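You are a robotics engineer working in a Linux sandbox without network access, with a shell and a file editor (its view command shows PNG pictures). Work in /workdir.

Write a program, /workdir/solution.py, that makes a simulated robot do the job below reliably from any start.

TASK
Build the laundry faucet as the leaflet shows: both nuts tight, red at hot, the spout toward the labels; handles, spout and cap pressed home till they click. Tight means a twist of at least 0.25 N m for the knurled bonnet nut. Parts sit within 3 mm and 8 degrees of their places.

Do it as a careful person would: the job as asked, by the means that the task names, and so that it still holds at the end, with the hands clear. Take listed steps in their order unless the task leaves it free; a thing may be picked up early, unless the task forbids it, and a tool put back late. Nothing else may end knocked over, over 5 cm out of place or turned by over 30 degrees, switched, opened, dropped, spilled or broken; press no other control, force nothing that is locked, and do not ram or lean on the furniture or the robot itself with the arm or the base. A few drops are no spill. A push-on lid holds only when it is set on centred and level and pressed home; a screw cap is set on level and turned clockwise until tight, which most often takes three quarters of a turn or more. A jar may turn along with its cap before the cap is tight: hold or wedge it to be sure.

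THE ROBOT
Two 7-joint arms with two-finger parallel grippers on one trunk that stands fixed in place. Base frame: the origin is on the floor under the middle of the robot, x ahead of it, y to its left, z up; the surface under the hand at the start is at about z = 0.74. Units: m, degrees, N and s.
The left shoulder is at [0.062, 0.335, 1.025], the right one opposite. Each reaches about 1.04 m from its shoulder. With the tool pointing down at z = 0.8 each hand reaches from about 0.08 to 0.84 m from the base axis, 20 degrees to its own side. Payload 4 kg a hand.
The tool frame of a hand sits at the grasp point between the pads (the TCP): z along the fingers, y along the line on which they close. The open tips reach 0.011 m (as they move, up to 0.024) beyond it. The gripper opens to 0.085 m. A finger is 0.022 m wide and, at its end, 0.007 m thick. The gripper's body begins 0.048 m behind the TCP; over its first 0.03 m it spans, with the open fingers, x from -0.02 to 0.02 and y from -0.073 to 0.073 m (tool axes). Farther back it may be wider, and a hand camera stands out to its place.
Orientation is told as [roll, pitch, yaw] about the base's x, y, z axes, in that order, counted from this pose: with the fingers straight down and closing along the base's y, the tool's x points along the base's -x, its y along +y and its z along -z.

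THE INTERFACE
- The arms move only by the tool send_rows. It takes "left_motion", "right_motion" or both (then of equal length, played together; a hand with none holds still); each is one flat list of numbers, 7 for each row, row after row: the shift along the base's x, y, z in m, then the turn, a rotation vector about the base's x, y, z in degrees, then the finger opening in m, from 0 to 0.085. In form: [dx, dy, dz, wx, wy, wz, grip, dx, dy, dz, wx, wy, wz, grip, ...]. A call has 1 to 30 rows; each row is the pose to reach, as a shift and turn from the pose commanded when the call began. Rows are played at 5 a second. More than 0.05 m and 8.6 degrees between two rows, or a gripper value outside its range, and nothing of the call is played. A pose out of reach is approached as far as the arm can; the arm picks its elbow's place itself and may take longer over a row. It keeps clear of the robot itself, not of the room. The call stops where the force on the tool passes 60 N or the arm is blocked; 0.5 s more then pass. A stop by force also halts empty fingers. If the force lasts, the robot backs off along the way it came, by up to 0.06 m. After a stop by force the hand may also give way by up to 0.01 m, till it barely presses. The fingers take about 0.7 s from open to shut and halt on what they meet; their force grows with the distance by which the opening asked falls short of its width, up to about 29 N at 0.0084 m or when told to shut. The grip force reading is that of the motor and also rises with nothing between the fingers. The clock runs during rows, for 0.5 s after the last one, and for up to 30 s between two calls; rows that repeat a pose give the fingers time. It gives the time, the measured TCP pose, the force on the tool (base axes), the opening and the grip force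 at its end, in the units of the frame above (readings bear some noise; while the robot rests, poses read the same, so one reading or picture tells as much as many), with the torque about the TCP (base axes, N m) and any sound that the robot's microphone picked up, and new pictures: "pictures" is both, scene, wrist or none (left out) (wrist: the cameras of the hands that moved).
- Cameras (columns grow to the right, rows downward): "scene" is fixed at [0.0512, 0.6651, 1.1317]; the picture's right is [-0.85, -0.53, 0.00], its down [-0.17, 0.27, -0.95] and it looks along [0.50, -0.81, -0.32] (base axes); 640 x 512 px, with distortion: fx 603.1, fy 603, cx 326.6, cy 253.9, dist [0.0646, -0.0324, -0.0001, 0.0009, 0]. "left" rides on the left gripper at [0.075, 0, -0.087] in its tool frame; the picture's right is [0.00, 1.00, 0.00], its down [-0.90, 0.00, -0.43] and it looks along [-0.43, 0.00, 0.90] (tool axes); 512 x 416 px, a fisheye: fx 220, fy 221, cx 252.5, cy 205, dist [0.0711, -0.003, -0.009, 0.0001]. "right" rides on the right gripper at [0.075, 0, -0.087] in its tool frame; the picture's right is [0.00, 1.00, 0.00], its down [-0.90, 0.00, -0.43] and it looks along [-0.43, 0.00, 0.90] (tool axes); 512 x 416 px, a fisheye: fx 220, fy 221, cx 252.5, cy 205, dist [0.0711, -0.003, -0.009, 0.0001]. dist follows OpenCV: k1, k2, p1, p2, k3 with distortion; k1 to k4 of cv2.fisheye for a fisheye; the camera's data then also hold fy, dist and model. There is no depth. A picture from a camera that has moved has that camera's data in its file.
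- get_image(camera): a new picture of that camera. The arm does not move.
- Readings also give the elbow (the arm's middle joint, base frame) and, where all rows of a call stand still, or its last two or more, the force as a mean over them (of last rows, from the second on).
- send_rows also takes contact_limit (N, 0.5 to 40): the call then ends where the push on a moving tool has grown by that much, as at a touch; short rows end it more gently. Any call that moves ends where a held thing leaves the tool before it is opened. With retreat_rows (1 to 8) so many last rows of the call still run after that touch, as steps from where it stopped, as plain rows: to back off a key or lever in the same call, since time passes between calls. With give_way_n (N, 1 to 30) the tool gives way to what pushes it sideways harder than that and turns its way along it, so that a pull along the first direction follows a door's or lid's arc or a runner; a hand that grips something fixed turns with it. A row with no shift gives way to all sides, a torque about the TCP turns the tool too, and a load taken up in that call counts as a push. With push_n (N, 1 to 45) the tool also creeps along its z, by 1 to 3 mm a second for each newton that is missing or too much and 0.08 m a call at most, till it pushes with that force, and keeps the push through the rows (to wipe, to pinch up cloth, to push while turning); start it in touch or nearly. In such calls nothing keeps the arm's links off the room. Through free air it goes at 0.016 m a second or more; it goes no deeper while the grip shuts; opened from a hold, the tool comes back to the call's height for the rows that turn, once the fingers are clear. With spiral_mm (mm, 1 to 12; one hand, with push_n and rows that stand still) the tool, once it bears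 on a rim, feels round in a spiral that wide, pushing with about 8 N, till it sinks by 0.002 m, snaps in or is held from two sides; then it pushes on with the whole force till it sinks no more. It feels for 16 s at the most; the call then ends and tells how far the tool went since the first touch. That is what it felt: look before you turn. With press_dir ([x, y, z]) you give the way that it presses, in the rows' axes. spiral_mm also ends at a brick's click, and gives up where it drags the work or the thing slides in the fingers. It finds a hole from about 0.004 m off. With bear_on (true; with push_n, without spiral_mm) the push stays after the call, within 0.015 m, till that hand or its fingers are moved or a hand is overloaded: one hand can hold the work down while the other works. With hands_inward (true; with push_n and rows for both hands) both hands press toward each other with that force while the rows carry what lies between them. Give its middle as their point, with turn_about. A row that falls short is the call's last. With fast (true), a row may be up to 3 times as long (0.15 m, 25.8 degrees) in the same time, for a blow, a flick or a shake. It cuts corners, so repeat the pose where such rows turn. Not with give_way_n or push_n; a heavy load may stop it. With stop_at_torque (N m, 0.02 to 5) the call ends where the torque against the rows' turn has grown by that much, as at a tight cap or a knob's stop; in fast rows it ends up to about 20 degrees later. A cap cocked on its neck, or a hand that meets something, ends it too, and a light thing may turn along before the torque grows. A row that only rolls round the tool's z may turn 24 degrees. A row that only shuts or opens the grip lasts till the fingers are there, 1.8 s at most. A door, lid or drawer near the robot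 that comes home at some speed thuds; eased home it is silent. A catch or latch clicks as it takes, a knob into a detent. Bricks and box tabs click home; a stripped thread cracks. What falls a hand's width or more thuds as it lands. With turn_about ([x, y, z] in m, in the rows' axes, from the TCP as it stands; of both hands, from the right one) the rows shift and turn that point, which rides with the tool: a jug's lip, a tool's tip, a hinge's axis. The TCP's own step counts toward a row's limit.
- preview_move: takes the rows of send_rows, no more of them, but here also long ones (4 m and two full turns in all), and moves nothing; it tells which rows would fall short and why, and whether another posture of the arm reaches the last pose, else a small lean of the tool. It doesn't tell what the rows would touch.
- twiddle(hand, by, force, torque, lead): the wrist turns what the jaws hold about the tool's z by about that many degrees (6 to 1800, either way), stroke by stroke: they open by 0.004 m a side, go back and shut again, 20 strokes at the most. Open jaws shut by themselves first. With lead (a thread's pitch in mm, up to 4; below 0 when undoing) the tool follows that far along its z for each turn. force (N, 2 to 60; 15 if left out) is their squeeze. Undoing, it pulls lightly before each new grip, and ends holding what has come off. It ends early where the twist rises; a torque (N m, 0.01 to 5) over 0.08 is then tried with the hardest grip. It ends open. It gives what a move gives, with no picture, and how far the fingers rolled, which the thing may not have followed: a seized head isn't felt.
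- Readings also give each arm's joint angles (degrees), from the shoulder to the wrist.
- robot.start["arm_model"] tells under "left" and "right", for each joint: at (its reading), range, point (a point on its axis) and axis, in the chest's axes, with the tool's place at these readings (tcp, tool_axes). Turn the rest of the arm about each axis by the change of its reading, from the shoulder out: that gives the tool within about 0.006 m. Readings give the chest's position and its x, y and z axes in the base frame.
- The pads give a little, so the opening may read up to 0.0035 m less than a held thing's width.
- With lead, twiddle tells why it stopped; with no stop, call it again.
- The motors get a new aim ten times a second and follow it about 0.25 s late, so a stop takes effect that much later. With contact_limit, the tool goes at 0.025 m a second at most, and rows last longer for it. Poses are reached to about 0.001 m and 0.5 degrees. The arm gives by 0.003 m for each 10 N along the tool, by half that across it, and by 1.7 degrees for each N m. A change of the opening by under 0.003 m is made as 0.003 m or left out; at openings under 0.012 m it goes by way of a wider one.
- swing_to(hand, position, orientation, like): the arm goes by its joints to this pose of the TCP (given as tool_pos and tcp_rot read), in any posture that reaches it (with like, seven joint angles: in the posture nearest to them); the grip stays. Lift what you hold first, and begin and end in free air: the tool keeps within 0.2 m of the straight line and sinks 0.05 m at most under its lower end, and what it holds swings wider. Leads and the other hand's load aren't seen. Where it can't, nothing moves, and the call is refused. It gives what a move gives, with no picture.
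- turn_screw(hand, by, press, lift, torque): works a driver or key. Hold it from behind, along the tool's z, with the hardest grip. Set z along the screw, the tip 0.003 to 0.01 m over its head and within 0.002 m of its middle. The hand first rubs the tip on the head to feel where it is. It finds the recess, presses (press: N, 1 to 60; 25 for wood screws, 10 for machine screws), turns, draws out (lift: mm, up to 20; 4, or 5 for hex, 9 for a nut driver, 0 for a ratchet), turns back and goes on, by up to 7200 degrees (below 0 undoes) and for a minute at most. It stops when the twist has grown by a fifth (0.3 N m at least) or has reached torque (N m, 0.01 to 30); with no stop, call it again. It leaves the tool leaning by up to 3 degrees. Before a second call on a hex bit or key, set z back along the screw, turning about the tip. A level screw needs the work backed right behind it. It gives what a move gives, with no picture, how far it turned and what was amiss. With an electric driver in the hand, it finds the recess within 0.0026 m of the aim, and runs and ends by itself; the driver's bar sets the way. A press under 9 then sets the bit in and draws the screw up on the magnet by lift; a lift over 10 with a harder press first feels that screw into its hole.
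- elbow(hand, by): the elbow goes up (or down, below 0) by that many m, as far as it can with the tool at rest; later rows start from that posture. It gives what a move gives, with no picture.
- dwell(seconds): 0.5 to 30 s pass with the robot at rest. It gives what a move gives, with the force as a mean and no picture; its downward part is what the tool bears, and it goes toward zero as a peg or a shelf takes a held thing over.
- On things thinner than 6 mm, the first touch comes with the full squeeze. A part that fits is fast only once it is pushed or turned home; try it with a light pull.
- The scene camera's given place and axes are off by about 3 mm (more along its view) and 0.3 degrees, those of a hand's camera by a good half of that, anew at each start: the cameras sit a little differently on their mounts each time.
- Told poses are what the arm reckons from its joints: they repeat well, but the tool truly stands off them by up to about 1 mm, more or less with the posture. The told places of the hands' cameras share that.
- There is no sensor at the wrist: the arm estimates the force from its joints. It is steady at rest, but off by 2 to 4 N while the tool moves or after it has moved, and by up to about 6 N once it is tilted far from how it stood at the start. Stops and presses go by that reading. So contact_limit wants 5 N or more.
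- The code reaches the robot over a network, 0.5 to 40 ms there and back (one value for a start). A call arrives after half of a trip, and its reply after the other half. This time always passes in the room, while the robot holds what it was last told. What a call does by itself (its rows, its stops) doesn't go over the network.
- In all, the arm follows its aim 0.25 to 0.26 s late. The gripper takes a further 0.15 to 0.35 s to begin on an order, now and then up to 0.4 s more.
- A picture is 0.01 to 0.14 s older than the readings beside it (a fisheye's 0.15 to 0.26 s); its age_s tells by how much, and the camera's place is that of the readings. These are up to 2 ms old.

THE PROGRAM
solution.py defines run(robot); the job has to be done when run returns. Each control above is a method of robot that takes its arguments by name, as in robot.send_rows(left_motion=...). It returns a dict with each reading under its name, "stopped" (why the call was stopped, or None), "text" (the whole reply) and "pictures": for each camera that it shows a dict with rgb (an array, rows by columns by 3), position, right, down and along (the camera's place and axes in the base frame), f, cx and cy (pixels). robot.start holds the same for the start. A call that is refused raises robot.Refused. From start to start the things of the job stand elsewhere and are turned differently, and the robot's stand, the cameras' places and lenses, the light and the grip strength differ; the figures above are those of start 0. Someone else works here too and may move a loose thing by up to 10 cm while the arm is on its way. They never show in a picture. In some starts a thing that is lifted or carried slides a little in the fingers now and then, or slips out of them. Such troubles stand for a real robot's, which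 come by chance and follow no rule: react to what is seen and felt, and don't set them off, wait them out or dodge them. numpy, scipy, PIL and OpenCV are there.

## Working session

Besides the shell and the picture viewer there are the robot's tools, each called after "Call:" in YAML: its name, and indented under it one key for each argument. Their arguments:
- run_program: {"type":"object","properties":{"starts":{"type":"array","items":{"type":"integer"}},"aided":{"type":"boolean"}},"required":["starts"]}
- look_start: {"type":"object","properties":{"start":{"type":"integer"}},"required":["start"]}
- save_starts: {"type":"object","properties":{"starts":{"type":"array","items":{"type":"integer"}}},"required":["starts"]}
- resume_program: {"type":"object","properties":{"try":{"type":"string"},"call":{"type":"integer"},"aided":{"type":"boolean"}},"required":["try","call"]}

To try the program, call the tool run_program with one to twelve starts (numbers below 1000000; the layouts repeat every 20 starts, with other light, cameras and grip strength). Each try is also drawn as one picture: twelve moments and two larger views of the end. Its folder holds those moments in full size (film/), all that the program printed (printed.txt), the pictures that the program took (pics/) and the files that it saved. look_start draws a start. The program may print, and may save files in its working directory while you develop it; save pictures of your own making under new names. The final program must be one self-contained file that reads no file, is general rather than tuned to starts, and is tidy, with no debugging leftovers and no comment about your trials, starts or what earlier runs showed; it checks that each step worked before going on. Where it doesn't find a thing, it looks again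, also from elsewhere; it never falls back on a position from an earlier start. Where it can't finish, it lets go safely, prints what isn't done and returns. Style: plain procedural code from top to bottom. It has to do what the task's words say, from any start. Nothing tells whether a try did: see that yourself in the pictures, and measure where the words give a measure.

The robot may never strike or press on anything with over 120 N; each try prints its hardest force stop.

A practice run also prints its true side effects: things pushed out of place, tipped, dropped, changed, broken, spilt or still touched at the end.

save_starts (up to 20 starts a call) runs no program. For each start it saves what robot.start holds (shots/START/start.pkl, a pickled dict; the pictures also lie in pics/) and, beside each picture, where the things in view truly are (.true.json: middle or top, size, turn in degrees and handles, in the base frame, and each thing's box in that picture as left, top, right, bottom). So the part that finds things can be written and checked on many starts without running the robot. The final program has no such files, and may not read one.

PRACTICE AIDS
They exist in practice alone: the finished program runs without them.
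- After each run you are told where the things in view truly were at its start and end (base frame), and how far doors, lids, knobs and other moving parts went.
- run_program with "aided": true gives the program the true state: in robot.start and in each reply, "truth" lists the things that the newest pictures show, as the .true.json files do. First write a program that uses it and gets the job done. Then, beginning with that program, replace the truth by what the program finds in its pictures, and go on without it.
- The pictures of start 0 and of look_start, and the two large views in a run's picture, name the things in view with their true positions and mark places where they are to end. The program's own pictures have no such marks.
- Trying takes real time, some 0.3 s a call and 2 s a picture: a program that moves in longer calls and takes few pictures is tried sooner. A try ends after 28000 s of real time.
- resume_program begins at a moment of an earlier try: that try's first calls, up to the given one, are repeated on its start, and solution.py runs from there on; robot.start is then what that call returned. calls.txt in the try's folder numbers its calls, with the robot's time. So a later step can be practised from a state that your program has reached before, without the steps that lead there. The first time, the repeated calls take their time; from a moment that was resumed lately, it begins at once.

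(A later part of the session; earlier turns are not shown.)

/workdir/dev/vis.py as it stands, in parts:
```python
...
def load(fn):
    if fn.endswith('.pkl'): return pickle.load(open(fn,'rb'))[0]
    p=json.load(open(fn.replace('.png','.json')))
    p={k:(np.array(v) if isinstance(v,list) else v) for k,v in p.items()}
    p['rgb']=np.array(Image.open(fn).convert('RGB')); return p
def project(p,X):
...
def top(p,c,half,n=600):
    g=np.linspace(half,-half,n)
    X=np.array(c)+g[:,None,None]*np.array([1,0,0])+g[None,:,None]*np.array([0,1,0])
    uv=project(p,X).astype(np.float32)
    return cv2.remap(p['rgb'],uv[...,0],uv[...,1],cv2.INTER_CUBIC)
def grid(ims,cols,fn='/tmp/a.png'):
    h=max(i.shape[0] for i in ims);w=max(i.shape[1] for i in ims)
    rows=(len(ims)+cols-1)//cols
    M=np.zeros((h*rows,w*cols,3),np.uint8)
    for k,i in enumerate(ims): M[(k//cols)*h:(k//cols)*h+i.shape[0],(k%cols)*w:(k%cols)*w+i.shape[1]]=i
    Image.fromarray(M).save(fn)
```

View /tmp/a.png

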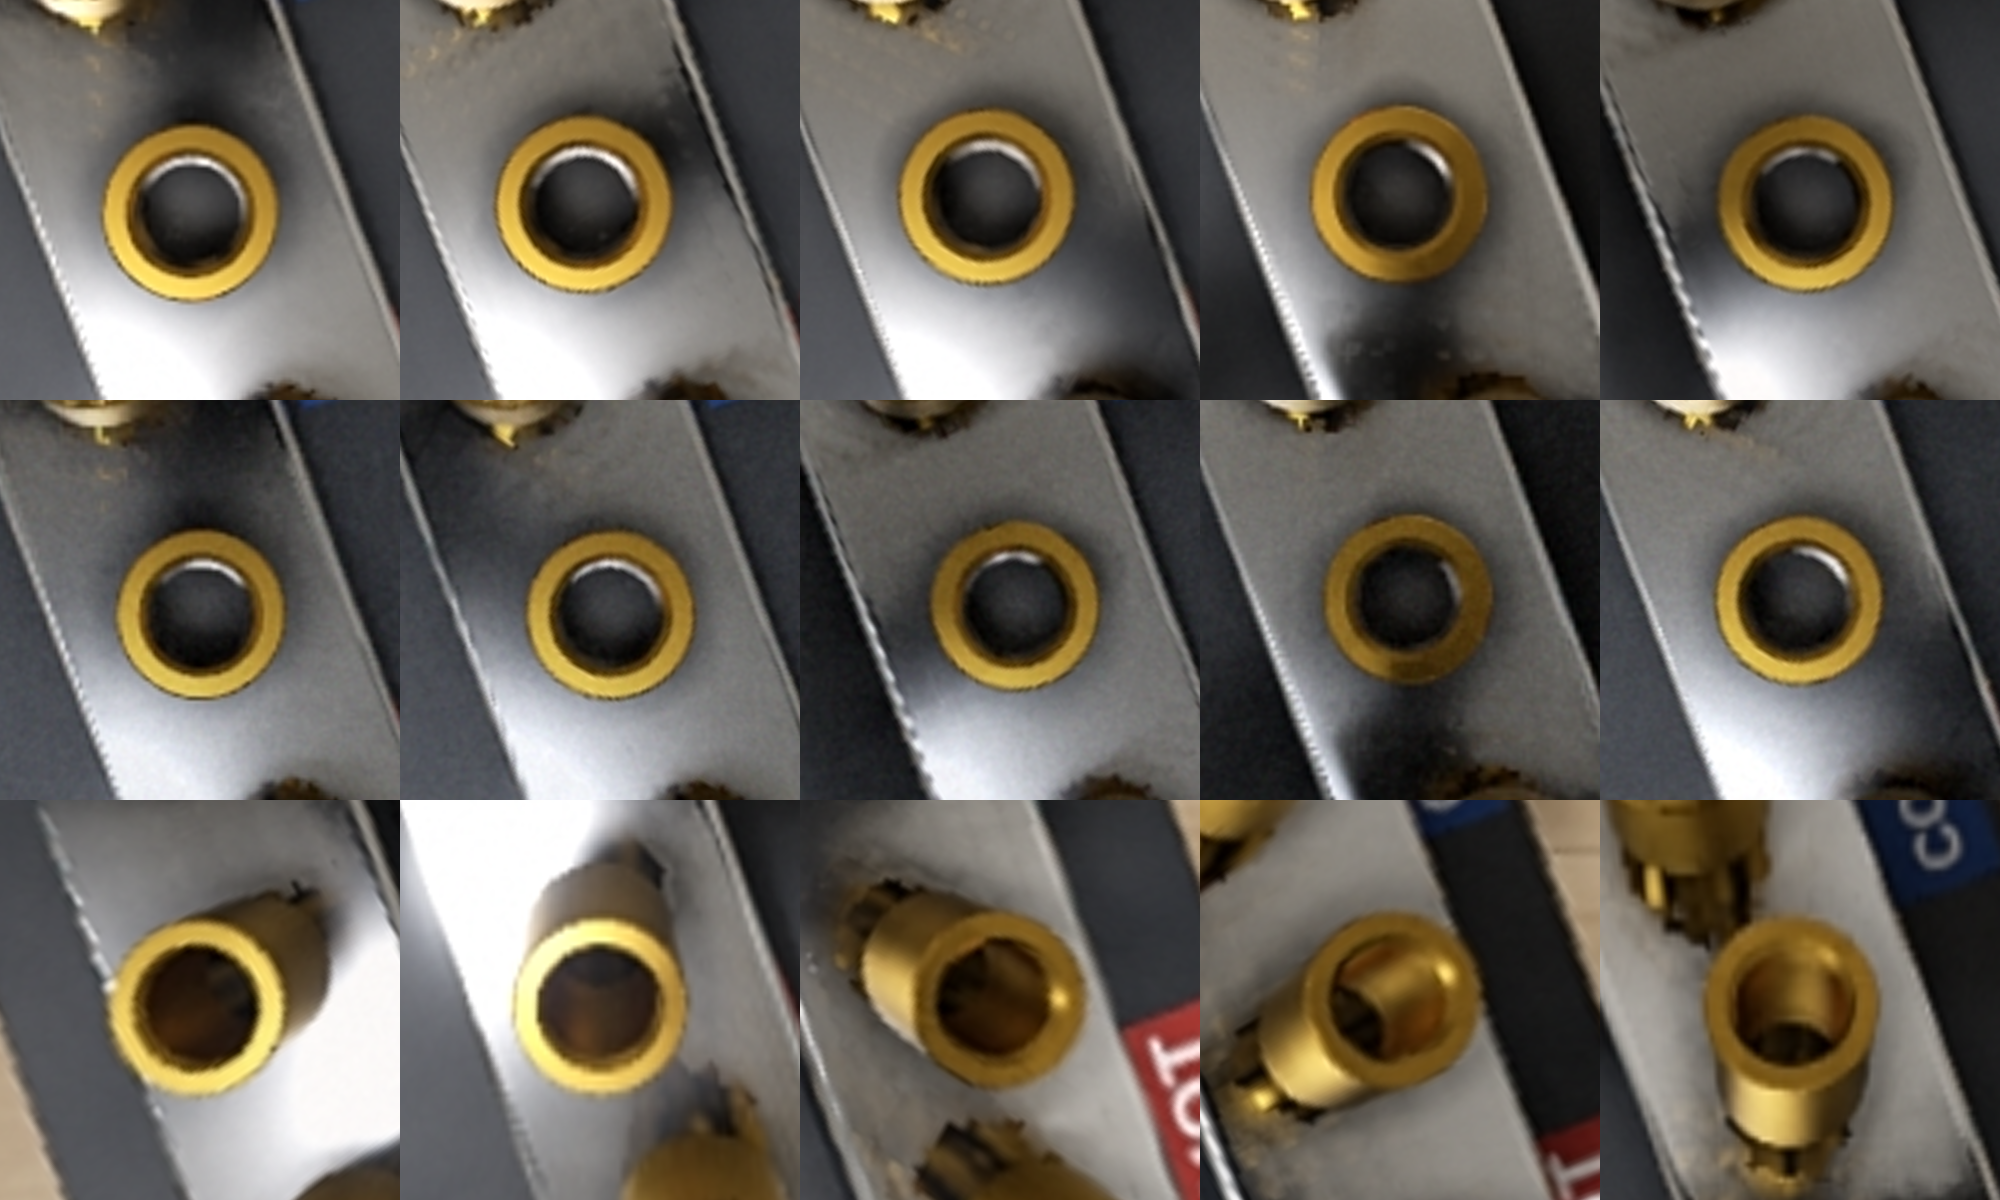

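View /tmp/b.png

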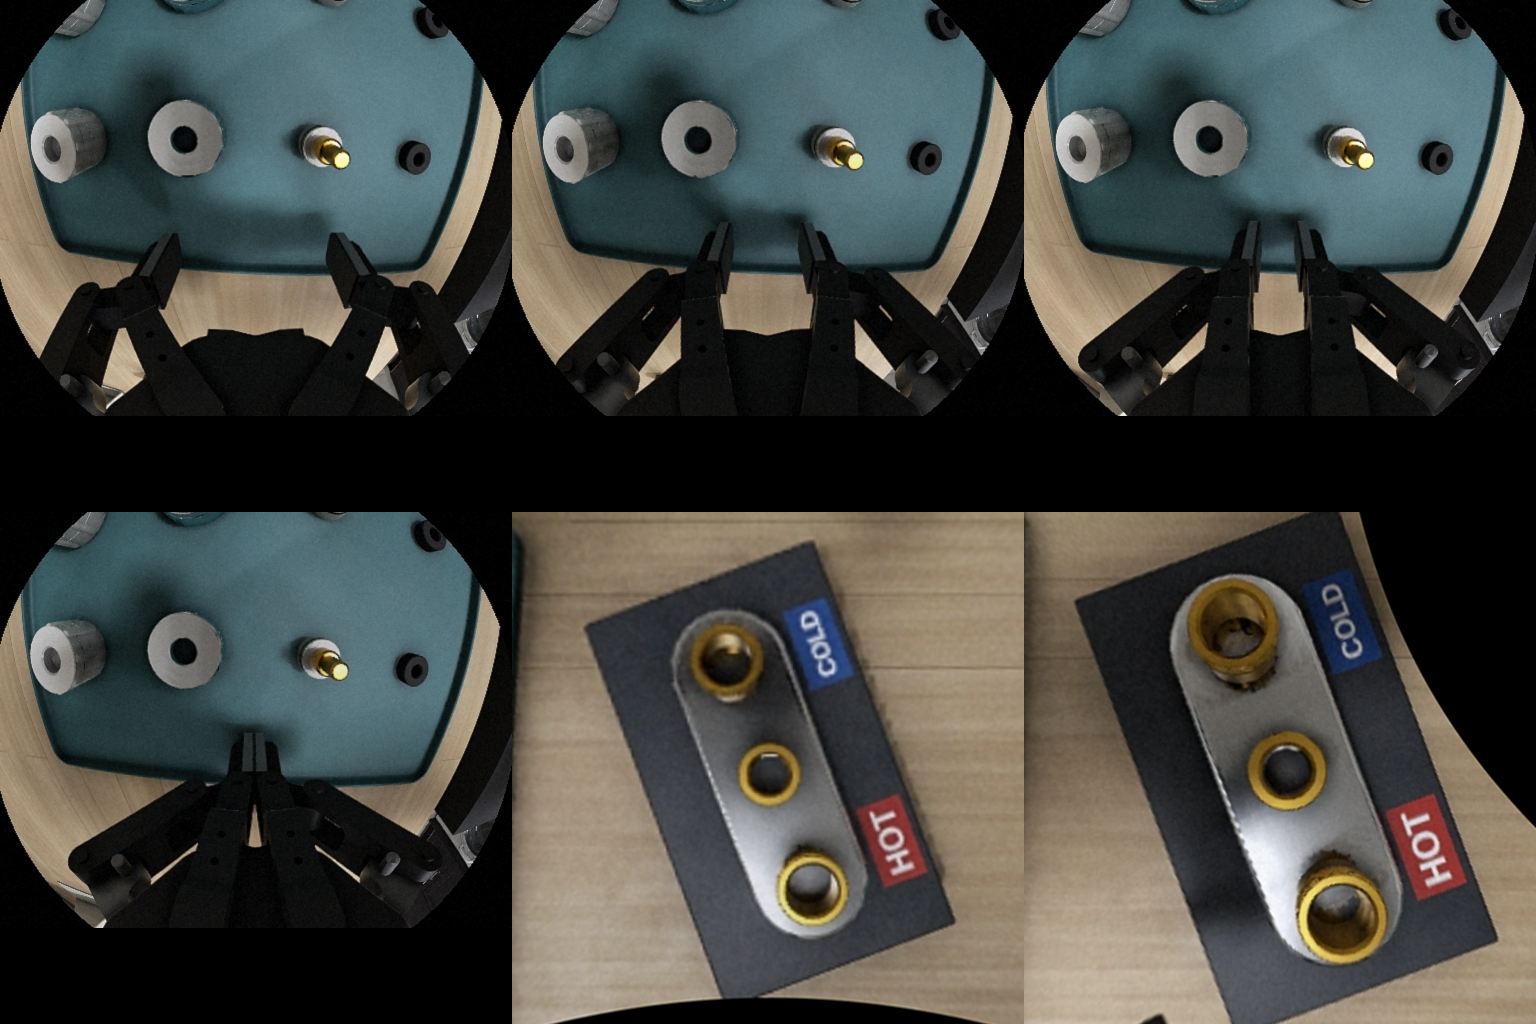

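```bash
cd /workdir/dev; cat > cal0.py <<'E'
from vis import *
from scipy.optimize import least_squares
from scipy.spatial.transform import Rotation as Rot
from scipy.ndimage import gaussian_filter1d, map_coordinates
def sample(p,X):
    uv=project(p,X)
    im=p['rgb'].astype(np.float32)
    return np.stack([map_coordinates(im[...,c],[uv[...,1],uv[...,0]],order=3) for c in range(3)],-1)
def edge(p,P,N,chan,span,step=1e-4):
    s=np.arange(-span,span+1e-9,step)
    v=chan(sample(p,P[:,None]+s[None,:,None]*N[:,None]))
    g=-gaussian_filter1d(v,2,axis=1,order=1,mode='nearest')
    k=np.clip(g.argmax(1),1,len(s)-2); i=np.arange(len(P))
    a,b,c=g[i,k-1],g[i,k],g[i,k+1]
    return s[k]+step*np.clip(0.5*(a-c)/(a-2*b+c-1e-9),-1,1),b
yel=lambda c:((c[...,0]+c[...,1])/2-c[...,2])/(c.sum(-1)/3+30)
red=lambda c:c[...,0]-c[...,2]*0.5
blu=lambda c:c[...,2]-c[...,0]*0.5
def ring(p,c,r):
    c=np.array(c,float); a=np.linspace(0,2*np.pi,90,endpoint=False); N=np.c_[np.cos(a),np.sin(a),0*a]
    for span in [0.004,0.0015,0.001]:
        e,w=edge(p,c+r*N,N,yel,span)
        f=least_squares(lambda x:(N[:,:2]@x[:2]+x[2]-e*1e3),np.zeros(3),loss='cauchy',f_scale=0.15)
        c[:2]+=f.x[:2]/1e3; r+=f.x[2]/1e3
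    return c,r,np.median(abs(f.fun))
def rect(p,c,yaw,hw,chan):
    c=np.array(c,float); hw=np.array(hw,float)
    for span in [0.005,0.002,0.001]:
        u=np.array([np.cos(yaw),np.sin(yaw),0]); v=np.array([-u[1],u[0],0]); t=np.linspace(-.85,.85,20)
        P=[];N=[];K=[]
        for k,(n,m) in enumerate([(u,v),(v,u)]):
            for s in (-1,1):
                for x in t: P.append(s*n*hw[k]+m*x*hw[1-k]); N.append(s*n); K.append(k)
        P=np.array(P);N=np.array(N);K=np.array(K)
        e,w=edge(p,c+P,N,chan,span)
        J=np.c_[N[:,:2],np.cross(P,N)[:,2],K==0,K==1]
        f=least_squares(lambda x:J@x-e*1e3,np.zeros(5),loss='cauchy',f_scale=0.15)
        c[:2]+=f.x[:2]/1e3; yaw+=f.x[2]/1e3; hw+=f.x[3:]/1e3
    return c,yaw,hw,np.median(abs(f.fun))
if __name__=='__main__':
  d='../runs/003_start0/'
  yaw=np.radians(20); u=np.array([np.cos(yaw),np.sin(yaw),0]); v=np.array([-u[1],u[0],0]); b=np.array([.465,-.07,0])
  np.set_printoptions(precision=2,suppress=True,linewidth=200)
  loc=lambda c:np.array([(c-b)@u,(c-b)@v])*1e3
  for h in ['right','left']:
    for n in [f'over{i}' for i in range(5)]+['high']+[f'axis{i}' for i in range(5)]:
        p=load(d+f'{h}_{n}.pkl'); o=[]
        c,r,e=ring(p,b+[0,0,.809],.0125); o.append(f'{loc(c)} r{r*1e3:.2f} e{e:.2f}')
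        for s,ch in [(-1,red),(1,blu)]:
            c,y,hw,e=rect(p,b+s*0.051*u-0.043*v+[0,0,.772],yaw,[.021,.011],ch); o.append(f'{loc(c)} y{np.degrees(y):.1f} {hw*1e3} e{e:.2f}')
        print(h,n,' | '.join(o))
E
python3 cal0.py
```

```text
right over0 [-1.23  1.91] r13.46 e0.06 | [-54.08 -44.14] y20.4 [20.91 11.6 ] e0.04 | [ 51.73 -43.48] y20.4 [20.95 11.58] e0.06
right over1 [0.3  2.37] r13.50 e0.05 | [-52.64 -43.75] y20.4 [20.97 11.63] e0.09 | [ 53.57 -42.88] y20.5 [21.08 11.58] e0.06
right over2 [1.17 1.63] r13.43 e0.03 | [-51.45 -44.31] y20.4 [20.97 11.62] e0.04 | [ 54.54 -43.64] y20.4 [20.97 11.58] e0.04
right over3 [ 0.78 -0.09] r13.44 e0.07 | [-51.76 -43.22] y20.3 [21.01 14.71] e0.09 | [ 48.78 -41.97] y20.6 [15.52  7.91] e0.05
right over4 [-0.79 -0.63] r13.40 e0.06 | [-53.4  -46.84] y20.4 [20.9  11.54] e0.05 | [ 52.38 -46.  ] y20.5 [20.88 11.5 ] e0.07
right high [-1.31  1.9 ] r13.59 e0.07 | [-53.43 -43.44] y20.4 [20.68 11.44] e0.06 | [ 50.76 -42.74] y20.4 [20.66 11.45] e0.09
right axis0 [-0.92  0.2 ] r13.50 e0.22 | [-53.75 -44.12] y20.4 [20.97 11.54] e0.05 | [ 52.02 -43.26] y20.4 [20.99 11.54] e0.07
right axis1 [-0.76 -0.03] r13.70 e0.14 | [-54.75 -43.38] y20.4 [20.95  9.62] e0.13 | [ 51.04 -44.64] y20.6 [20.88 11.57] e0.05
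right axis2 [0.16 0.42] r13.04 e0.16 | [-53.86 -46.25] y20.1 [21.06 12.19] e0.09 | [ 52.05 -42.62] y20.1 [21.    7.94] e0.11
right axis3 [0.4  1.35] r13.10 e0.17 | [-53.68 -43.77] y19.2 [22.61 14.3 ] e0.36 | [ 52.13 -47.31] y20.4 [19.18 10.5 ] e0.26
right axis4 [-0.12  1.49] r12.96 e0.19 | [-51.38 -45.43] y20.1 [20.98 11.54] e0.05 | [ 52.71 -45.21] y20.1 [19.03 11.15] e0.17
left over0 [-1.96  0.51] r12.94 e0.06 | [-53.35 -44.37] y20.5 [20.28 11.26] e0.05 | [ 49.22 -43.49] y20.5 [20.25 11.27] e0.07
left over1 [-2.58 -0.78] r12.87 e0.04 | [-48.89 -45.66] y20.3 [15.41 11.18] e0.03 | [ 48.9  -44.97] y20.4 [20.29 11.2 ] e0.07
left over2 [-1.6  -1.83] r12.89 e0.05 | [-52.59 -46.74] y20.4 [20.3  11.22] e0.06 | [ 50.   -45.88] y20.4 [20.26 11.16] e0.08
left over3 [-0.29 -1.12] r12.79 e0.09 | [-50.99 -42.73] y20.4 [20.29 14.25] e0.14 | [ 47.65 -44.91] y20.5 [16.65 11.19] e0.05
left over4 [0.   0.03] r12.86 e0.04 | [-50.85 -44.26] y20.5 [20.23 11.2 ] e0.06 | [ 51.49 -43.45] y20.4 [20.22 11.17] e0.06
left high [-2.63  0.27] r13.25 e0.10 | [-53.81 -44.37] y20.4 [20.27 11.24] e0.07 | [ 48.31 -43.47] y20.5 [20.25 11.25] e0.10
left axis0 [0.79 1.31] r12.18 e0.19 | [-51.59 -44.26] y20.3 [20.34 11.79] e0.12 | [ 50.86 -43.89] y19.8 [20.24 11.35] e0.18
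left axis1 [ 1.08 -2.02] r12.64 e0.28 | [-51.72 -44.47] y20.2 [20.25  9.59] e0.14 | [ 50.67 -45.3 ] y20.5 [20.22 11.26] e0.10
left axis2 [ 0.09 -2.98] r13.00 e0.17 | [-51.4  -45.43] y20.5 [20.36 11.21] e0.07 | [ 51.28 -44.73] y20.7 [20.22 11.18] e0.14
left axis3 [-4.05 -1.71] r12.40 e0.14 | [-53.17 -44.99] y20.4 [20.25 11.19] e0.05 | [ 49.32 -44.32] y20.3 [20.17 11.13] e0.14
left axis4 [-3.93  1.46] r12.47 e0.15 | [-52.82 -44.38] y20.2 [20.34 11.23] e0.07 | [ 49.79 -43.82] y20.4 [20.27 10.69] e0.14
```

```bash
cd /workdir/dev; cat > cal1.py <<'E'
from cal0 import *
d='../runs/003_start0/'
yaw=np.radians(20.4); u=np.array([np.cos(yaw),np.sin(yaw),0]); v=np.array([-u[1],u[0],0]); b=np.array([.4645,-.070,0])
np.set_printoptions(precision=2,suppress=True,linewidth=200)
obs=[]
for hi,h in enumerate(['right','left']):
    for n in [f'over{i}' for i in range(5)]+['high']+[f'axis{i}' for i in range(5)]:
        p=load(d+f'{h}_{n}.pkl')
        if n[0]!='a':
            c,r,e=ring(p,b+[0,0,.809],.0125); obs.append((hi,n,0,p,c,r))
            for k,s in [(3,-1),(4,1)]:
                c,r,e=ring(p,b+s*.0508*u+[0,0,.812],.0145)
                if e<0.13: obs.append((hi,n,k,p,c,r))
        for k,s,ch in [(1,-1,red),(2,1,blu)]:
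            c,y,hw,e=rect(p,b+s*0.051*u-0.043*v+[0,0,.776],yaw,[.020,.011],ch)
            if e<0.1 and abs(hw[0]/hw[1]-1.81)<0.025: obs.append((hi,n,k,p,c,hw[0]))
def res(x,show=False):
    F=x[:15].reshape(5,3)/1e3+F0; out=[]; sz=x[30:35]
    for hi,n,k,p,c,r in obs:
        cal=x[15+6*hi:21+6*hi]
        A=np.c_[p['right'],p['down'],p['along']]
        o=p['position']+A@cal[:3]/1e3+(x[27:30]/1e3)*(hi-.5)
        ray=A@Rot.from_rotvec(cal[3:],degrees=True).as_matrix()@A.T@(c-p['position'])
        t=(F[k,2]-o[2])/ray[2]
        e=(o+t*ray-F[k])[:2]*1e3
        out+=[e[0]/.15,e[1]/.15,(r*t*1e3-sz[k])/.15]
        if show: print(hi,n,k,e,round(r*t*1e3-sz[k],2))
    out+=list(x[15:18]/2)+list(x[18:21]/.2)+list(x[21:24]/2)+list(x[24:27]/.2)+list(x[27:30]/1)
    return np.array(out)
F0=np.array([b+[0,0,.809],b-.051*u-.043*v+[0,0,.776],b+.051*u-.043*v+[0,0,.776],b-.0508*u+[0,0,.812],b+.0508*u+[0,0,.812]])
x=np.zeros(35);x[30:]=[13,20,20,15,15]
f=least_squares(res,x,loss='soft_l1'); res(f.x,True)
F=f.x[:15].reshape(5,3)/1e3+F0
print((F-F[0])@np.c_[u,v,[0,0,1]]*1e3,F[0]*1e3,f.x[15:21],f.x[21:27],f.x[27:30],f.x[30:],sep='\n')
E
python3 cal1.py
```

```text
0 over0 0 [0.19 0.05] 0.03
0 over0 1 [0.08 0.  ] -0.05
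0 over0 2 [ 0.08 -0.04] -0.0
0 over1 0 [0.23 0.03] 0.07
0 over1 1 [ 0.02 -0.04] -0.0
0 over1 2 [0.28 0.23] 0.12
0 over2 0 [-0.08  0.24] 0.0
0 over2 3 [-0.02  0.22] 0.11
0 over2 1 [-0.19  0.35] 0.0
0 over2 2 [-0.04  0.37] 0.02
0 over3 0 [-0.1   0.01] 0.0
0 over3 3 [-0.23  0.13] -0.61
0 over4 0 [-0.16 -0.08] -0.03
0 over4 3 [ 0.01 -0.04] 0.01
0 over4 4 [-0.15 -0.02] 0.01
0 over4 1 [-0.06 -0.09] -0.06
0 over4 2 [-0.13  0.05] -0.06
0 high 0 [0.11 0.  ] 0.03
0 high 3 [ 0.13 -0.08] 0.22
0 high 1 [-0.06  0.02] 0.02
0 high 2 [-0.15 -0.02] 0.02
0 axis0 1 [ 0.24 -0.23] 0.01
0 axis0 2 [ 0.16 -0.17] 0.04
0 axis1 2 [-0.06 -0.07] -0.06
0 axis2 2 [ 0.1 -0.1] 0.01
0 axis4 1 [ 0.01 -0.26] 0.02
1 over0 0 [0.23 0.05] 0.05
1 over0 3 [ 0.87 -0.01] -0.55
1 over0 1 [ 0.19 -0.01] -0.05
1 over0 2 [0.27 0.01] 0.0
1 over1 0 [-0.09 -0.1 ] -0.02
1 over1 3 [-0.15 -0.01] 0.03
1 over1 2 [0.01 0.01] -0.01
1 over2 0 [-0.01 -0.19] -0.01
1 over2 3 [-0.06 -0.21] 0.07
1 over2 4 [ 0.04 -0.14] 0.03
1 over2 1 [-0.15 -0.29] 0.03
1 over2 2 [-0.13 -0.03] -0.06
1 over3 0 [-0.12  0.11] -0.11
1 over3 3 [0.02 0.46] -0.71
1 over4 0 [-0.04 -0.02] -0.03
1 over4 4 [0.07 0.21] -0.03
1 over4 1 [-0.11  0.12] -0.02
1 over4 2 [-0.04  0.23] -0.02
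1 high 0 [ 0.03 -0.05] 0.01
1 high 3 [ 0.03 -0.2 ] 0.24
1 high 1 [-0.05 -0.02] 0.0
1 high 2 [-0.12  0.01] 0.05
1 axis1 2 [-0.   -0.25] -0.03
1 axis2 1 [0.71 0.94] 0.12
1 axis3 1 [-0.07  0.23] -0.03
1 axis4 1 [0.05 0.01] 0.04
[[  0.     0.     0.  ]
 [-50.94 -43.98 -28.52]
 [ 50.68 -44.01 -28.39]
 [-50.56  -0.01   7.92]
 [ 51.15  -0.01   4.8 ]]
[464.19 -70.01 803.58]
[-0.61  0.18  3.04  0.01 -0.    0.02]
[-1.01  1.54 -1.26 -0.21  0.18  0.15]
[0.48 1.54 0.37]
[13.73 20.14 20.11 14.52 14.82]
```

```bash
cd /workdir; cat > dev/base.py <<'E'
import numpy as np, cv2, pickle, time
from scipy.spatial.transform import Rotation as Rot
R0=np.diag([-1.,1,-1])
S={}
def rot(rpy): return Rot.from_euler('xyz',rpy,degrees=True).as_matrix()@R0
def rpy_of(R): return Rot.from_matrix(R@R0).as_euler('xyz',degrees=True)
def note(r):
    S['r']=r
    if r.get('truth'): S['truth']=r['truth']
    return r
def pose(h):
    r=S['r']; return np.array(r[h+'_tool_pos']),rot(r[h+'_tcp_rot'])
def go(h,p,rpy,grip,pictures='none',step=0.04,hold=1,**kw):
    rb=S['robot']
    for it in range(5):
        p0,Q=S.get(h) or pose(h)
        d=np.array(p)-p0; w=Rot.from_matrix(rot(rpy)@Q.T).as_rotvec(degrees=True)
        n=max(1,int(np.ceil(max(np.linalg.norm(d)/step,np.linalg.norm(w)/8))))
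        m=min(n,30-hold)
        rows=[]
        for i in range(1,m+1): rows+=list(d*i/n)+list(w*i/n)+[grip]
        rows+=rows[-7:]*hold
        r=note(rb.send_rows(**{h+'_motion':[float(x) for x in rows]},pictures=pictures if m==n else 'none',**kw))
        S[h]=(p0+d*m/n,Rot.from_rotvec(w*m/n,degrees=True).as_matrix()@Q)
        if r['stopped']: print('stopped',r['stopped'][:80]); S[h]=None
        if m==n or r['stopped']: break
    return r
def snap(h,name):
    r=S['robot'].get_image(camera=h)
    pickle.dump((r['pictures'][h],{k:v for k,v in S['r'].items() if k!='pictures'}),open(name+'.pkl','wb'))
    return r
def over(h,c,z,yaw,grip=0.085):
    o=rot([0,0,yaw])@np.array([0.075,0,0])
    return go(h,[c[0]-o[0],c[1]-o[1],z],[0,0,yaw],grip)
E
cat dev/base.py > solution.py; cat >> solution.py <<'E'
def run(robot):
    S['robot']=robot; note(robot.start)
    T={}
    for t in robot.start['truth']:
        T.setdefault(t['name'],[]).append(np.array(t['centre']))
    T['swing spout']=[np.array([0.561,-0.456,0.79])]
    h='left'; p=np.array([0.45,0.15,0.9])
    def show(tag): print(tag,np.round((pose(h)[0]-p)*1e3,1),S['r'][h+'_tcp_rot'],S['r'][h+'_ft_force'])
    go(h,p,[0,0,60],0.085); show('arrive')
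    for i in range(2): go(h,p,[0,0,60],0.085); show('zero')
    for i in range(4): p=p+[0.0002,0,0]; go(h,p,[0,0,60],0.085); show('x0.2')
    for i in range(4): p=p+[0,0,-0.001]; go(h,p,[0,0,60],0.085); show('z1')
    for i in range(4): p=p+[0,0,-0.005]; go(h,p,[0,0,60],0.085); show('z5')
    for i in range(3): p=p+[0,0,-0.005]; go(h,p,[0,0,60],0.085,step=0.001,contact_limit=6); show('z5 slow')
    for i in range(2): go(h,p,[0,0,60],0.085,hold=6); show('hold')
    for h,o,s,parts in [('left','right',1,[('rubber valve seat',.02,.009,.0035),('valve cartridge',.008,.04,.028),('knurled bonnet nut',.038,.017,.008),('faucet handle',.038,.029,.018)]),
                      ('right','left',-1,[('red index plug',.019,.016,.011),('breaker cap',.031,.032,.016),('breaker float',.014,.023,.015),('spout collar',.035,.018,.009),('swing spout',.022,.084,.072)])]:
        go(h,[0.45,s*0.3,1.0],[0,0,s*60],0.085)
        Rv=np.array([[0,0,1],[s,0,0],[0,s,0]]).T
        r=note(robot.swing_to(hand=o,position=[0.42,0.03*s,0.92],orientation=[float(v) for v in rpy_of(Rv)])); S[o]=None
        print(r['text'] if s==1 else '')
        for n,w,H,tipz in parts:
            c=T[n][0]; k=n.replace(' ','_'); yaw=s*90 if n!='swing spout' else 7
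            tip=0.024 if w<0.03 else 0.023
            go(h,[c[0],c[1],0.92],[0,0,yaw],0.085)
            over(h,c,0.744+H+0.04,yaw); snap(h,k+'_over')
            go(h,[c[0],c[1],0.744+H+0.04],[0,0,yaw],w+0.02)
            z=0.744+tipz+tip
            go(h,[c[0],c[1],z],[0,0,yaw],w+0.02,step=0.015); snap(h,k+'_pre')
            r=go(h,[c[0],c[1],z],[0,0,yaw],0.0); print(n,r[h+'_width'],r[h+'_grasp_force'],r[h+'_ft_force'],r[h+'_tool_pos'])
            r=go(h,[c[0],c[1],0.9],[0,0,yaw],0.0,step=0.02); print('  lifted',r[h+'_width'],r[h+'_grasp_force'],r[h+'_ft_force']); snap(h,k+'_held')
            go(h,[0.42,s*0.25,1.05],[0,0,s*90],0.0)
            go(h,[0.42,s*0.05,1.05],[0,0,s*90],0.0); snap(o,k+'_side')
            go(h,[0.42,s*0.25,1.05],[0,0,s*90],0.0)
            go(h,[c[0],c[1],0.9],[0,0,yaw],0.0)
            go(h,[c[0],c[1],z],[0,0,yaw],0.0,step=0.015)
            go(h,[c[0],c[1],z],[0,0,yaw],w+0.02)
            go(h,[c[0],c[1],0.92],[0,0,yaw],w+0.02)
        go(h,[0.45,s*0.35,1.05],[0,0,s*30],0.085)
        r=note(robot.swing_to(hand=o,position=[0.45,-0.35*s,1.05],orientation=[0,0,-30*s],like=robot.start[o+'_joint angles'])); S[o]=None
E
```

```text
(no output)
```

Call:
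run_program:
  starts: [0]
  aided: true

```text
start 0: the program ran to its end; ended at 257 s after 181 calls; force stops 0; side effects: none; picture: runs/004_start0/film.png
truly, at the start (base frame, m): faucet body middle [0.465, -0.07, 0.776], turned 20.0 degrees; rubber valve seat middle [0.351, 0.24, 0.748], turned -93.0 degrees; valve cartridge middle [0.416, 0.236, 0.764], turned -93.0 degrees; red index plug middle [0.351, -0.34, 0.752], turned -83.0 degrees; rubber valve seat middle [0.346, 0.155, 0.748], turned -93.0 degrees; valve cartridge middle [0.411, 0.151, 0.764], turned -93.0 degrees; blue index plug middle [0.358, -0.4, 0.752], turned -83.0 degrees; spout collar middle [0.556, -0.326, 0.753], turned -83.0 degrees; breaker float middle [0.486, -0.334, 0.755], turned -83.0 degrees; knurled bonnet nut middle [0.484, 0.232, 0.752], turned -93.0 degrees; faucet handle middle [0.559, 0.227, 0.758], turned -93.0 degrees; knurled bonnet nut middle [0.479, 0.147, 0.752], turned -93.0 degrees; faucet handle middle [0.554, 0.142, 0.758], turned -93.0 degrees; swing spout middle [0.499, -0.464, 0.786], turned -83.0 degrees; breaker cap middle [0.419, -0.357, 0.76], turned -83.0 degrees; teal valve tray middle [0.454, 0.198, 0.746], turned -93.0 degrees
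truly, at the end (base frame, m): faucet body middle [0.465, -0.07, 0.776], turned 20.0 degrees; rubber valve seat middle [0.351, 0.24, 0.748], turned -95.0 degrees; valve cartridge middle [0.417, 0.236, 0.764], turned -97.0 degrees; red index plug middle [0.34, -0.339, 0.752], turned -82.0 degrees; rubber valve seat middle [0.346, 0.155, 0.748], turned -93.0 degrees; valve cartridge middle [0.411, 0.151, 0.764], turned -93.0 degrees; blue index plug middle [0.347, -0.399, 0.752], turned -85.0 degrees; spout collar middle [0.546, -0.329, 0.753], turned -84.0 degrees; breaker float middle [0.476, -0.336, 0.755], turned -82.0 degrees; knurled bonnet nut middle [0.484, 0.231, 0.752], turned -94.0 degrees; faucet handle middle [0.567, 0.227, 0.758], turned -99.0 degrees; knurled bonnet nut middle [0.479, 0.147, 0.752], turned -93.0 degrees; faucet handle middle [0.554, 0.142, 0.758], turned -93.0 degrees; swing spout middle [0.509, -0.461, 0.773], turned -85.0 degrees; breaker cap middle [0.408, -0.358, 0.76], turned -84.0 degrees; teal spout tray middle [0.453, -0.399, 0.757], turned -85.0 degrees
0.0, 59.7] [0.5, 1.6, 3.0]
z1 [0.4 0.1 0.2] [0.2, 0.0, 59.7] [0.8, 2.2, 3.5]
z5 [ 0.2 -0.1  0. ] [0.2, 0.0, 59.7] [1.0, 2.9, 2.9]
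z5 [ 0.5 -0.2 -0.1] [0.2, 0.0, 59.7] [0.3, 2.5, 3.7]
z5 [ 0.2 -0.2 -0.2] [0.2, 0.0, 59.7] [1.0, 2.3, 2.5]
z5 [ 0.2 -0.4 -0.1] [0.2, 0.0, 59.7] [1.6, 3.1, 2.8]
z5 slow [-0.3 -0.2  0. ] [0.2, 0.0, 59.7] [1.6, 3.5, 1.7]
z5 slow [-0.1 -0.5 -0.3] [0.2, 0.0, 59.7] [1.0, 2.5, 1.4]
z5 slow [ 0.1 -0.3 -0.3] [0.2, 0.0, 59.7] [0.6, 2.2, 1.0]
hold [ 0.2 -0.4 -0.1] [0.2, 0.0, 59.7] [0.6, 2.2, 0.9]
hold [ 0.2 -0.4 -0.1] [0.2, 0.0, 59.7] [0.7, 2.2, 1.0]
clock: 31.6
left_tool_pos: [0.4497, 0.2999, 0.9998]
left_tcp_rot: [0.0, -0.1, 60.1]
left_ft_force: [0.4, 2.8, 0.1]
left_moment: [-0.49, 0.16, -0.05]
left_width: 0.0852
left_grasp_force: 0.0
left_joint angles: [-2.0, 14.3, -7.9, 99.0, 2.2, 66.8, 113.3]
left_elbow: [0.1628, 0.3391, 1.433]
right_tool_pos: [0.4203, 0.0301, 0.9199]
right_tcp_rot: [65.8, 90.0, -24.4]
right_ft_force: [0.0, -1.2, 4.4]
right_moment: [-0.79, -0.07, 0.26]
right_width: 0.0852
right_grasp_force: 0.1
right_joint angles: [-37.6, 101.3, -76.3, 118.8, -27.8, 8.8, 134.9]
right_elbow: [0.382, -0.5902, 0.9481]
chest position: [0.0, 0.0, 1.0249]
chest axes: [[1.0, 0.0, 0.0], [0.0, 1.0, 0.0], [0.0, 0.0, 1.0]]
rubber valve seat 0.0172 29.1 [1.4, 2.1, 0.8] [0.3505, 0.24, 0.7715]
  lifted 0.0172 28.5 [-0.3, 1.9, 0.6]
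valve cartridge 0.008 28.7 [1.7, 2.0, 1.8] [0.4155, 0.236, 0.7961]
  lifted 0.008 29.4 [1.3, 1.0, 0.7]
knurled bonnet nut 0.0381 29.1 [1.5, 3.5, 3.1] [0.484, 0.2322, 0.7751]
  lifted 0.0381 29.0 [-0.6, 2.0, 0.1]
faucet handle 0.0381 28.5 [-0.4, 2.5, 1.4] [0.5592, 0.2266, 0.7848]
stopped stopped in row 5 (left hand): the held thing left the tool; the commanded pose i
  lifted 0.0 21.1 [1.0, 1.6, -0.3]

red index plug 0.0189 28.6 [2.0, 0.7, 0.8] [0.3503, -0.3399, 0.779]
  lifted 0.0189 28.7 [1.2, -0.1, -0.1]
breaker cap 0.0308 29.3 [2.3, -2.9, 1.0] [0.418, -0.3572, 0.7827]
  lifted 0.0308 28.5 [1.2, 0.4, -0.3]
breaker float 0.0139 28.4 [-0.2, -0.9, 0.7] [0.4853, -0.3341, 0.7828]
  lifted 0.0139 29.3 [2.5, -0.4, 1.0]
spout collar 0.0348 28.5 [2.3, -0.7, -1.4] [0.5555, -0.3263, 0.7757]
  lifted 0.0348 28.7 [0.7, -1.1, -1.1]
swing spout 0.024 29.0 [1.2, 0.4, 1.1] [0.5602, -0.4562, 0.8403]
  lifted 0.024 28.8 [0.4, -0.4, -1.6]
```

```bash
cd /workdir; cat runs/004*/printed.txt | cut -c1-200 | head -24
```

```text
arrive [-0.2  0.3  0.1] [0.2, 0.0, 59.8] [0.2, 1.3, 2.9]
zero [-0.1  0.1  0.4] [0.2, 0.0, 59.7] [0.1, 1.4, 2.8]
zero [-0.2  0.1  0.3] [0.2, 0.0, 59.7] [0.2, 1.4, 2.8]
x0.2 [-0.3  0.1  0.3] [0.2, 0.0, 59.7] [0.2, 1.4, 2.8]
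x0.2 [-0.5  0.1  0.3] [0.2, 0.0, 59.7] [0.1, 1.4, 2.8]
x0.2 [-0.4 -0.6  0.2] [0.2, 0.0, 59.7] [-0.4, 1.6, 2.9]
x0.2 [-0.6 -0.5  0.2] [0.2, 0.0, 59.7] [-0.5, 1.6, 2.9]
z1 [0.6 0.2 0.4] [0.2, 0.0, 59.7] [-0.1, 1.0, 2.9]
z1 [-0.5 -0.4  0. ] [0.2, 0.0, 59.7] [-0.1, 1.7, 2.7]
z1 [0.5 0.2 0. ] [0.2, 0.0, 59.7] [0.5, 1.6, 3.0]
z1 [0.4 0.1 0.2] [0.2, 0.0, 59.7] [0.8, 2.2, 3.5]
z5 [ 0.2 -0.1  0. ] [0.2, 0.0, 59.7] [1.0, 2.9, 2.9]
z5 [ 0.5 -0.2 -0.1] [0.2, 0.0, 59.7] [0.3, 2.5, 3.7]
z5 [ 0.2 -0.2 -0.2] [0.2, 0.0, 59.7] [1.0, 2.3, 2.5]
z5 [ 0.2 -0.4 -0.1] [0.2, 0.0, 59.7] [1.6, 3.1, 2.8]
z5 slow [-0.3 -0.2  0. ] [0.2, 0.0, 59.7] [1.6, 3.5, 1.7]
z5 slow [-0.1 -0.5 -0.3] [0.2, 0.0, 59.7] [1.0, 2.5, 1.4]
z5 slow [ 0.1 -0.3 -0.3] [0.2, 0.0, 59.7] [0.6, 2.2, 1.0]
hold [ 0.2 -0.4 -0.1] [0.2, 0.0, 59.7] [0.6, 2.2, 0.9]
hold [ 0.2 -0.4 -0.1] [0.2, 0.0, 59.7] [0.7, 2.2, 1.0]
clock: 31.6
left_tool_pos: [0.4497, 0.2999, 0.9998]
```

```bash
cd /workdir/dev; grep -v '^[a-z]*_' ../runs/004*/printed.txt | tail -22 | cut -c1-250; python3 -c "
from vis import *
d='../runs/004_start0/'
P={'rubber_valve_seat':([0.351,0.24,0.753],.0035),'valve_cartridge':([0.416,0.236,0.77],.028),'knurled_bonnet_nut':([0.484,0.232,0.761],.008),'faucet_handle':([0.559,0.227,0.773],.018),'red_index_plug':([0.351,-0.34,0.76],.011),'breaker_cap':([0.419,-0.357,0.772],.016),'breaker_float':([0.486,-0.334,0.767],.015),'spout_collar':([0.556,-0.326,0.761],.009),'swing_spout':([.561,-.456,.828],.072)}
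grid([top(load(d+k+'_over.pkl'),v[0],0.03,400) for k,v in P.items()],5)
ims=[]
for i,(k,v) in enumerate(P.items()):
    p=load(d+k+'_side.pkl'); s=1 if i<4 else -1
    hw=0.03 if i<8 else 0.06
    g=np.linspace(-hw,hw,600)
    X=np.array([.42,.05*s,1.05-.024-v[1]+hw*2/3])+g[None,:,None]*np.array([1,0,0])-g[:,None,None]*np.array([0,0,1])
    uv=project(p,X).astype(np.float32); im=cv2.remap(p['rgb'],uv[...,0],uv[...,1],cv2.INTER_CUBIC)
    im=((im/255.)**0.7*255).astype(np.uint8)
    for z in np.arange(0,hw*1.6,0.005):
        y=int(round((hw*5/3-z)/(2*hw)*599)); cv2.line(im,(0,y),(25,y),(255,0,0)); cv2.putText(im,str(round(z*1e3)),(28,y+4),0,0.4,(255,0,0))
    ims.append(im)
grid(ims,3,'/tmp/b.png')
"
```

```text
chest position: [0.0, 0.0, 1.0249]
chest axes: [[1.0, 0.0, 0.0], [0.0, 1.0, 0.0], [0.0, 0.0, 1.0]]
rubber valve seat 0.0172 29.1 [1.4, 2.1, 0.8] [0.3505, 0.24, 0.7715]
  lifted 0.0172 28.5 [-0.3, 1.9, 0.6]
valve cartridge 0.008 28.7 [1.7, 2.0, 1.8] [0.4155, 0.236, 0.7961]
  lifted 0.008 29.4 [1.3, 1.0, 0.7]
knurled bonnet nut 0.0381 29.1 [1.5, 3.5, 3.1] [0.484, 0.2322, 0.7751]
  lifted 0.0381 29.0 [-0.6, 2.0, 0.1]
faucet handle 0.0381 28.5 [-0.4, 2.5, 1.4] [0.5592, 0.2266, 0.7848]
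stopped stopped in row 5 (left hand): the held thing left the tool; the commanded pose i
  lifted 0.0 21.1 [1.0, 1.6, -0.3]

red index plug 0.0189 28.6 [2.0, 0.7, 0.8] [0.3503, -0.3399, 0.779]
  lifted 0.0189 28.7 [1.2, -0.1, -0.1]
breaker cap 0.0308 29.3 [2.3, -2.9, 1.0] [0.418, -0.3572, 0.7827]
  lifted 0.0308 28.5 [1.2, 0.4, -0.3]
breaker float 0.0139 28.4 [-0.2, -0.9, 0.7] [0.4853, -0.3341, 0.7828]
  lifted 0.0139 29.3 [2.5, -0.4, 1.0]
spout collar 0.0348 28.5 [2.3, -0.7, -1.4] [0.5555, -0.3263, 0.7757]
  lifted 0.0348 28.7 [0.7, -1.1, -1.1]
swing spout 0.024 29.0 [1.2, 0.4, 1.1] [0.5602, -0.4562, 0.8403]
  lifted 0.024 28.8 [0.4, -0.4, -1.6]
```

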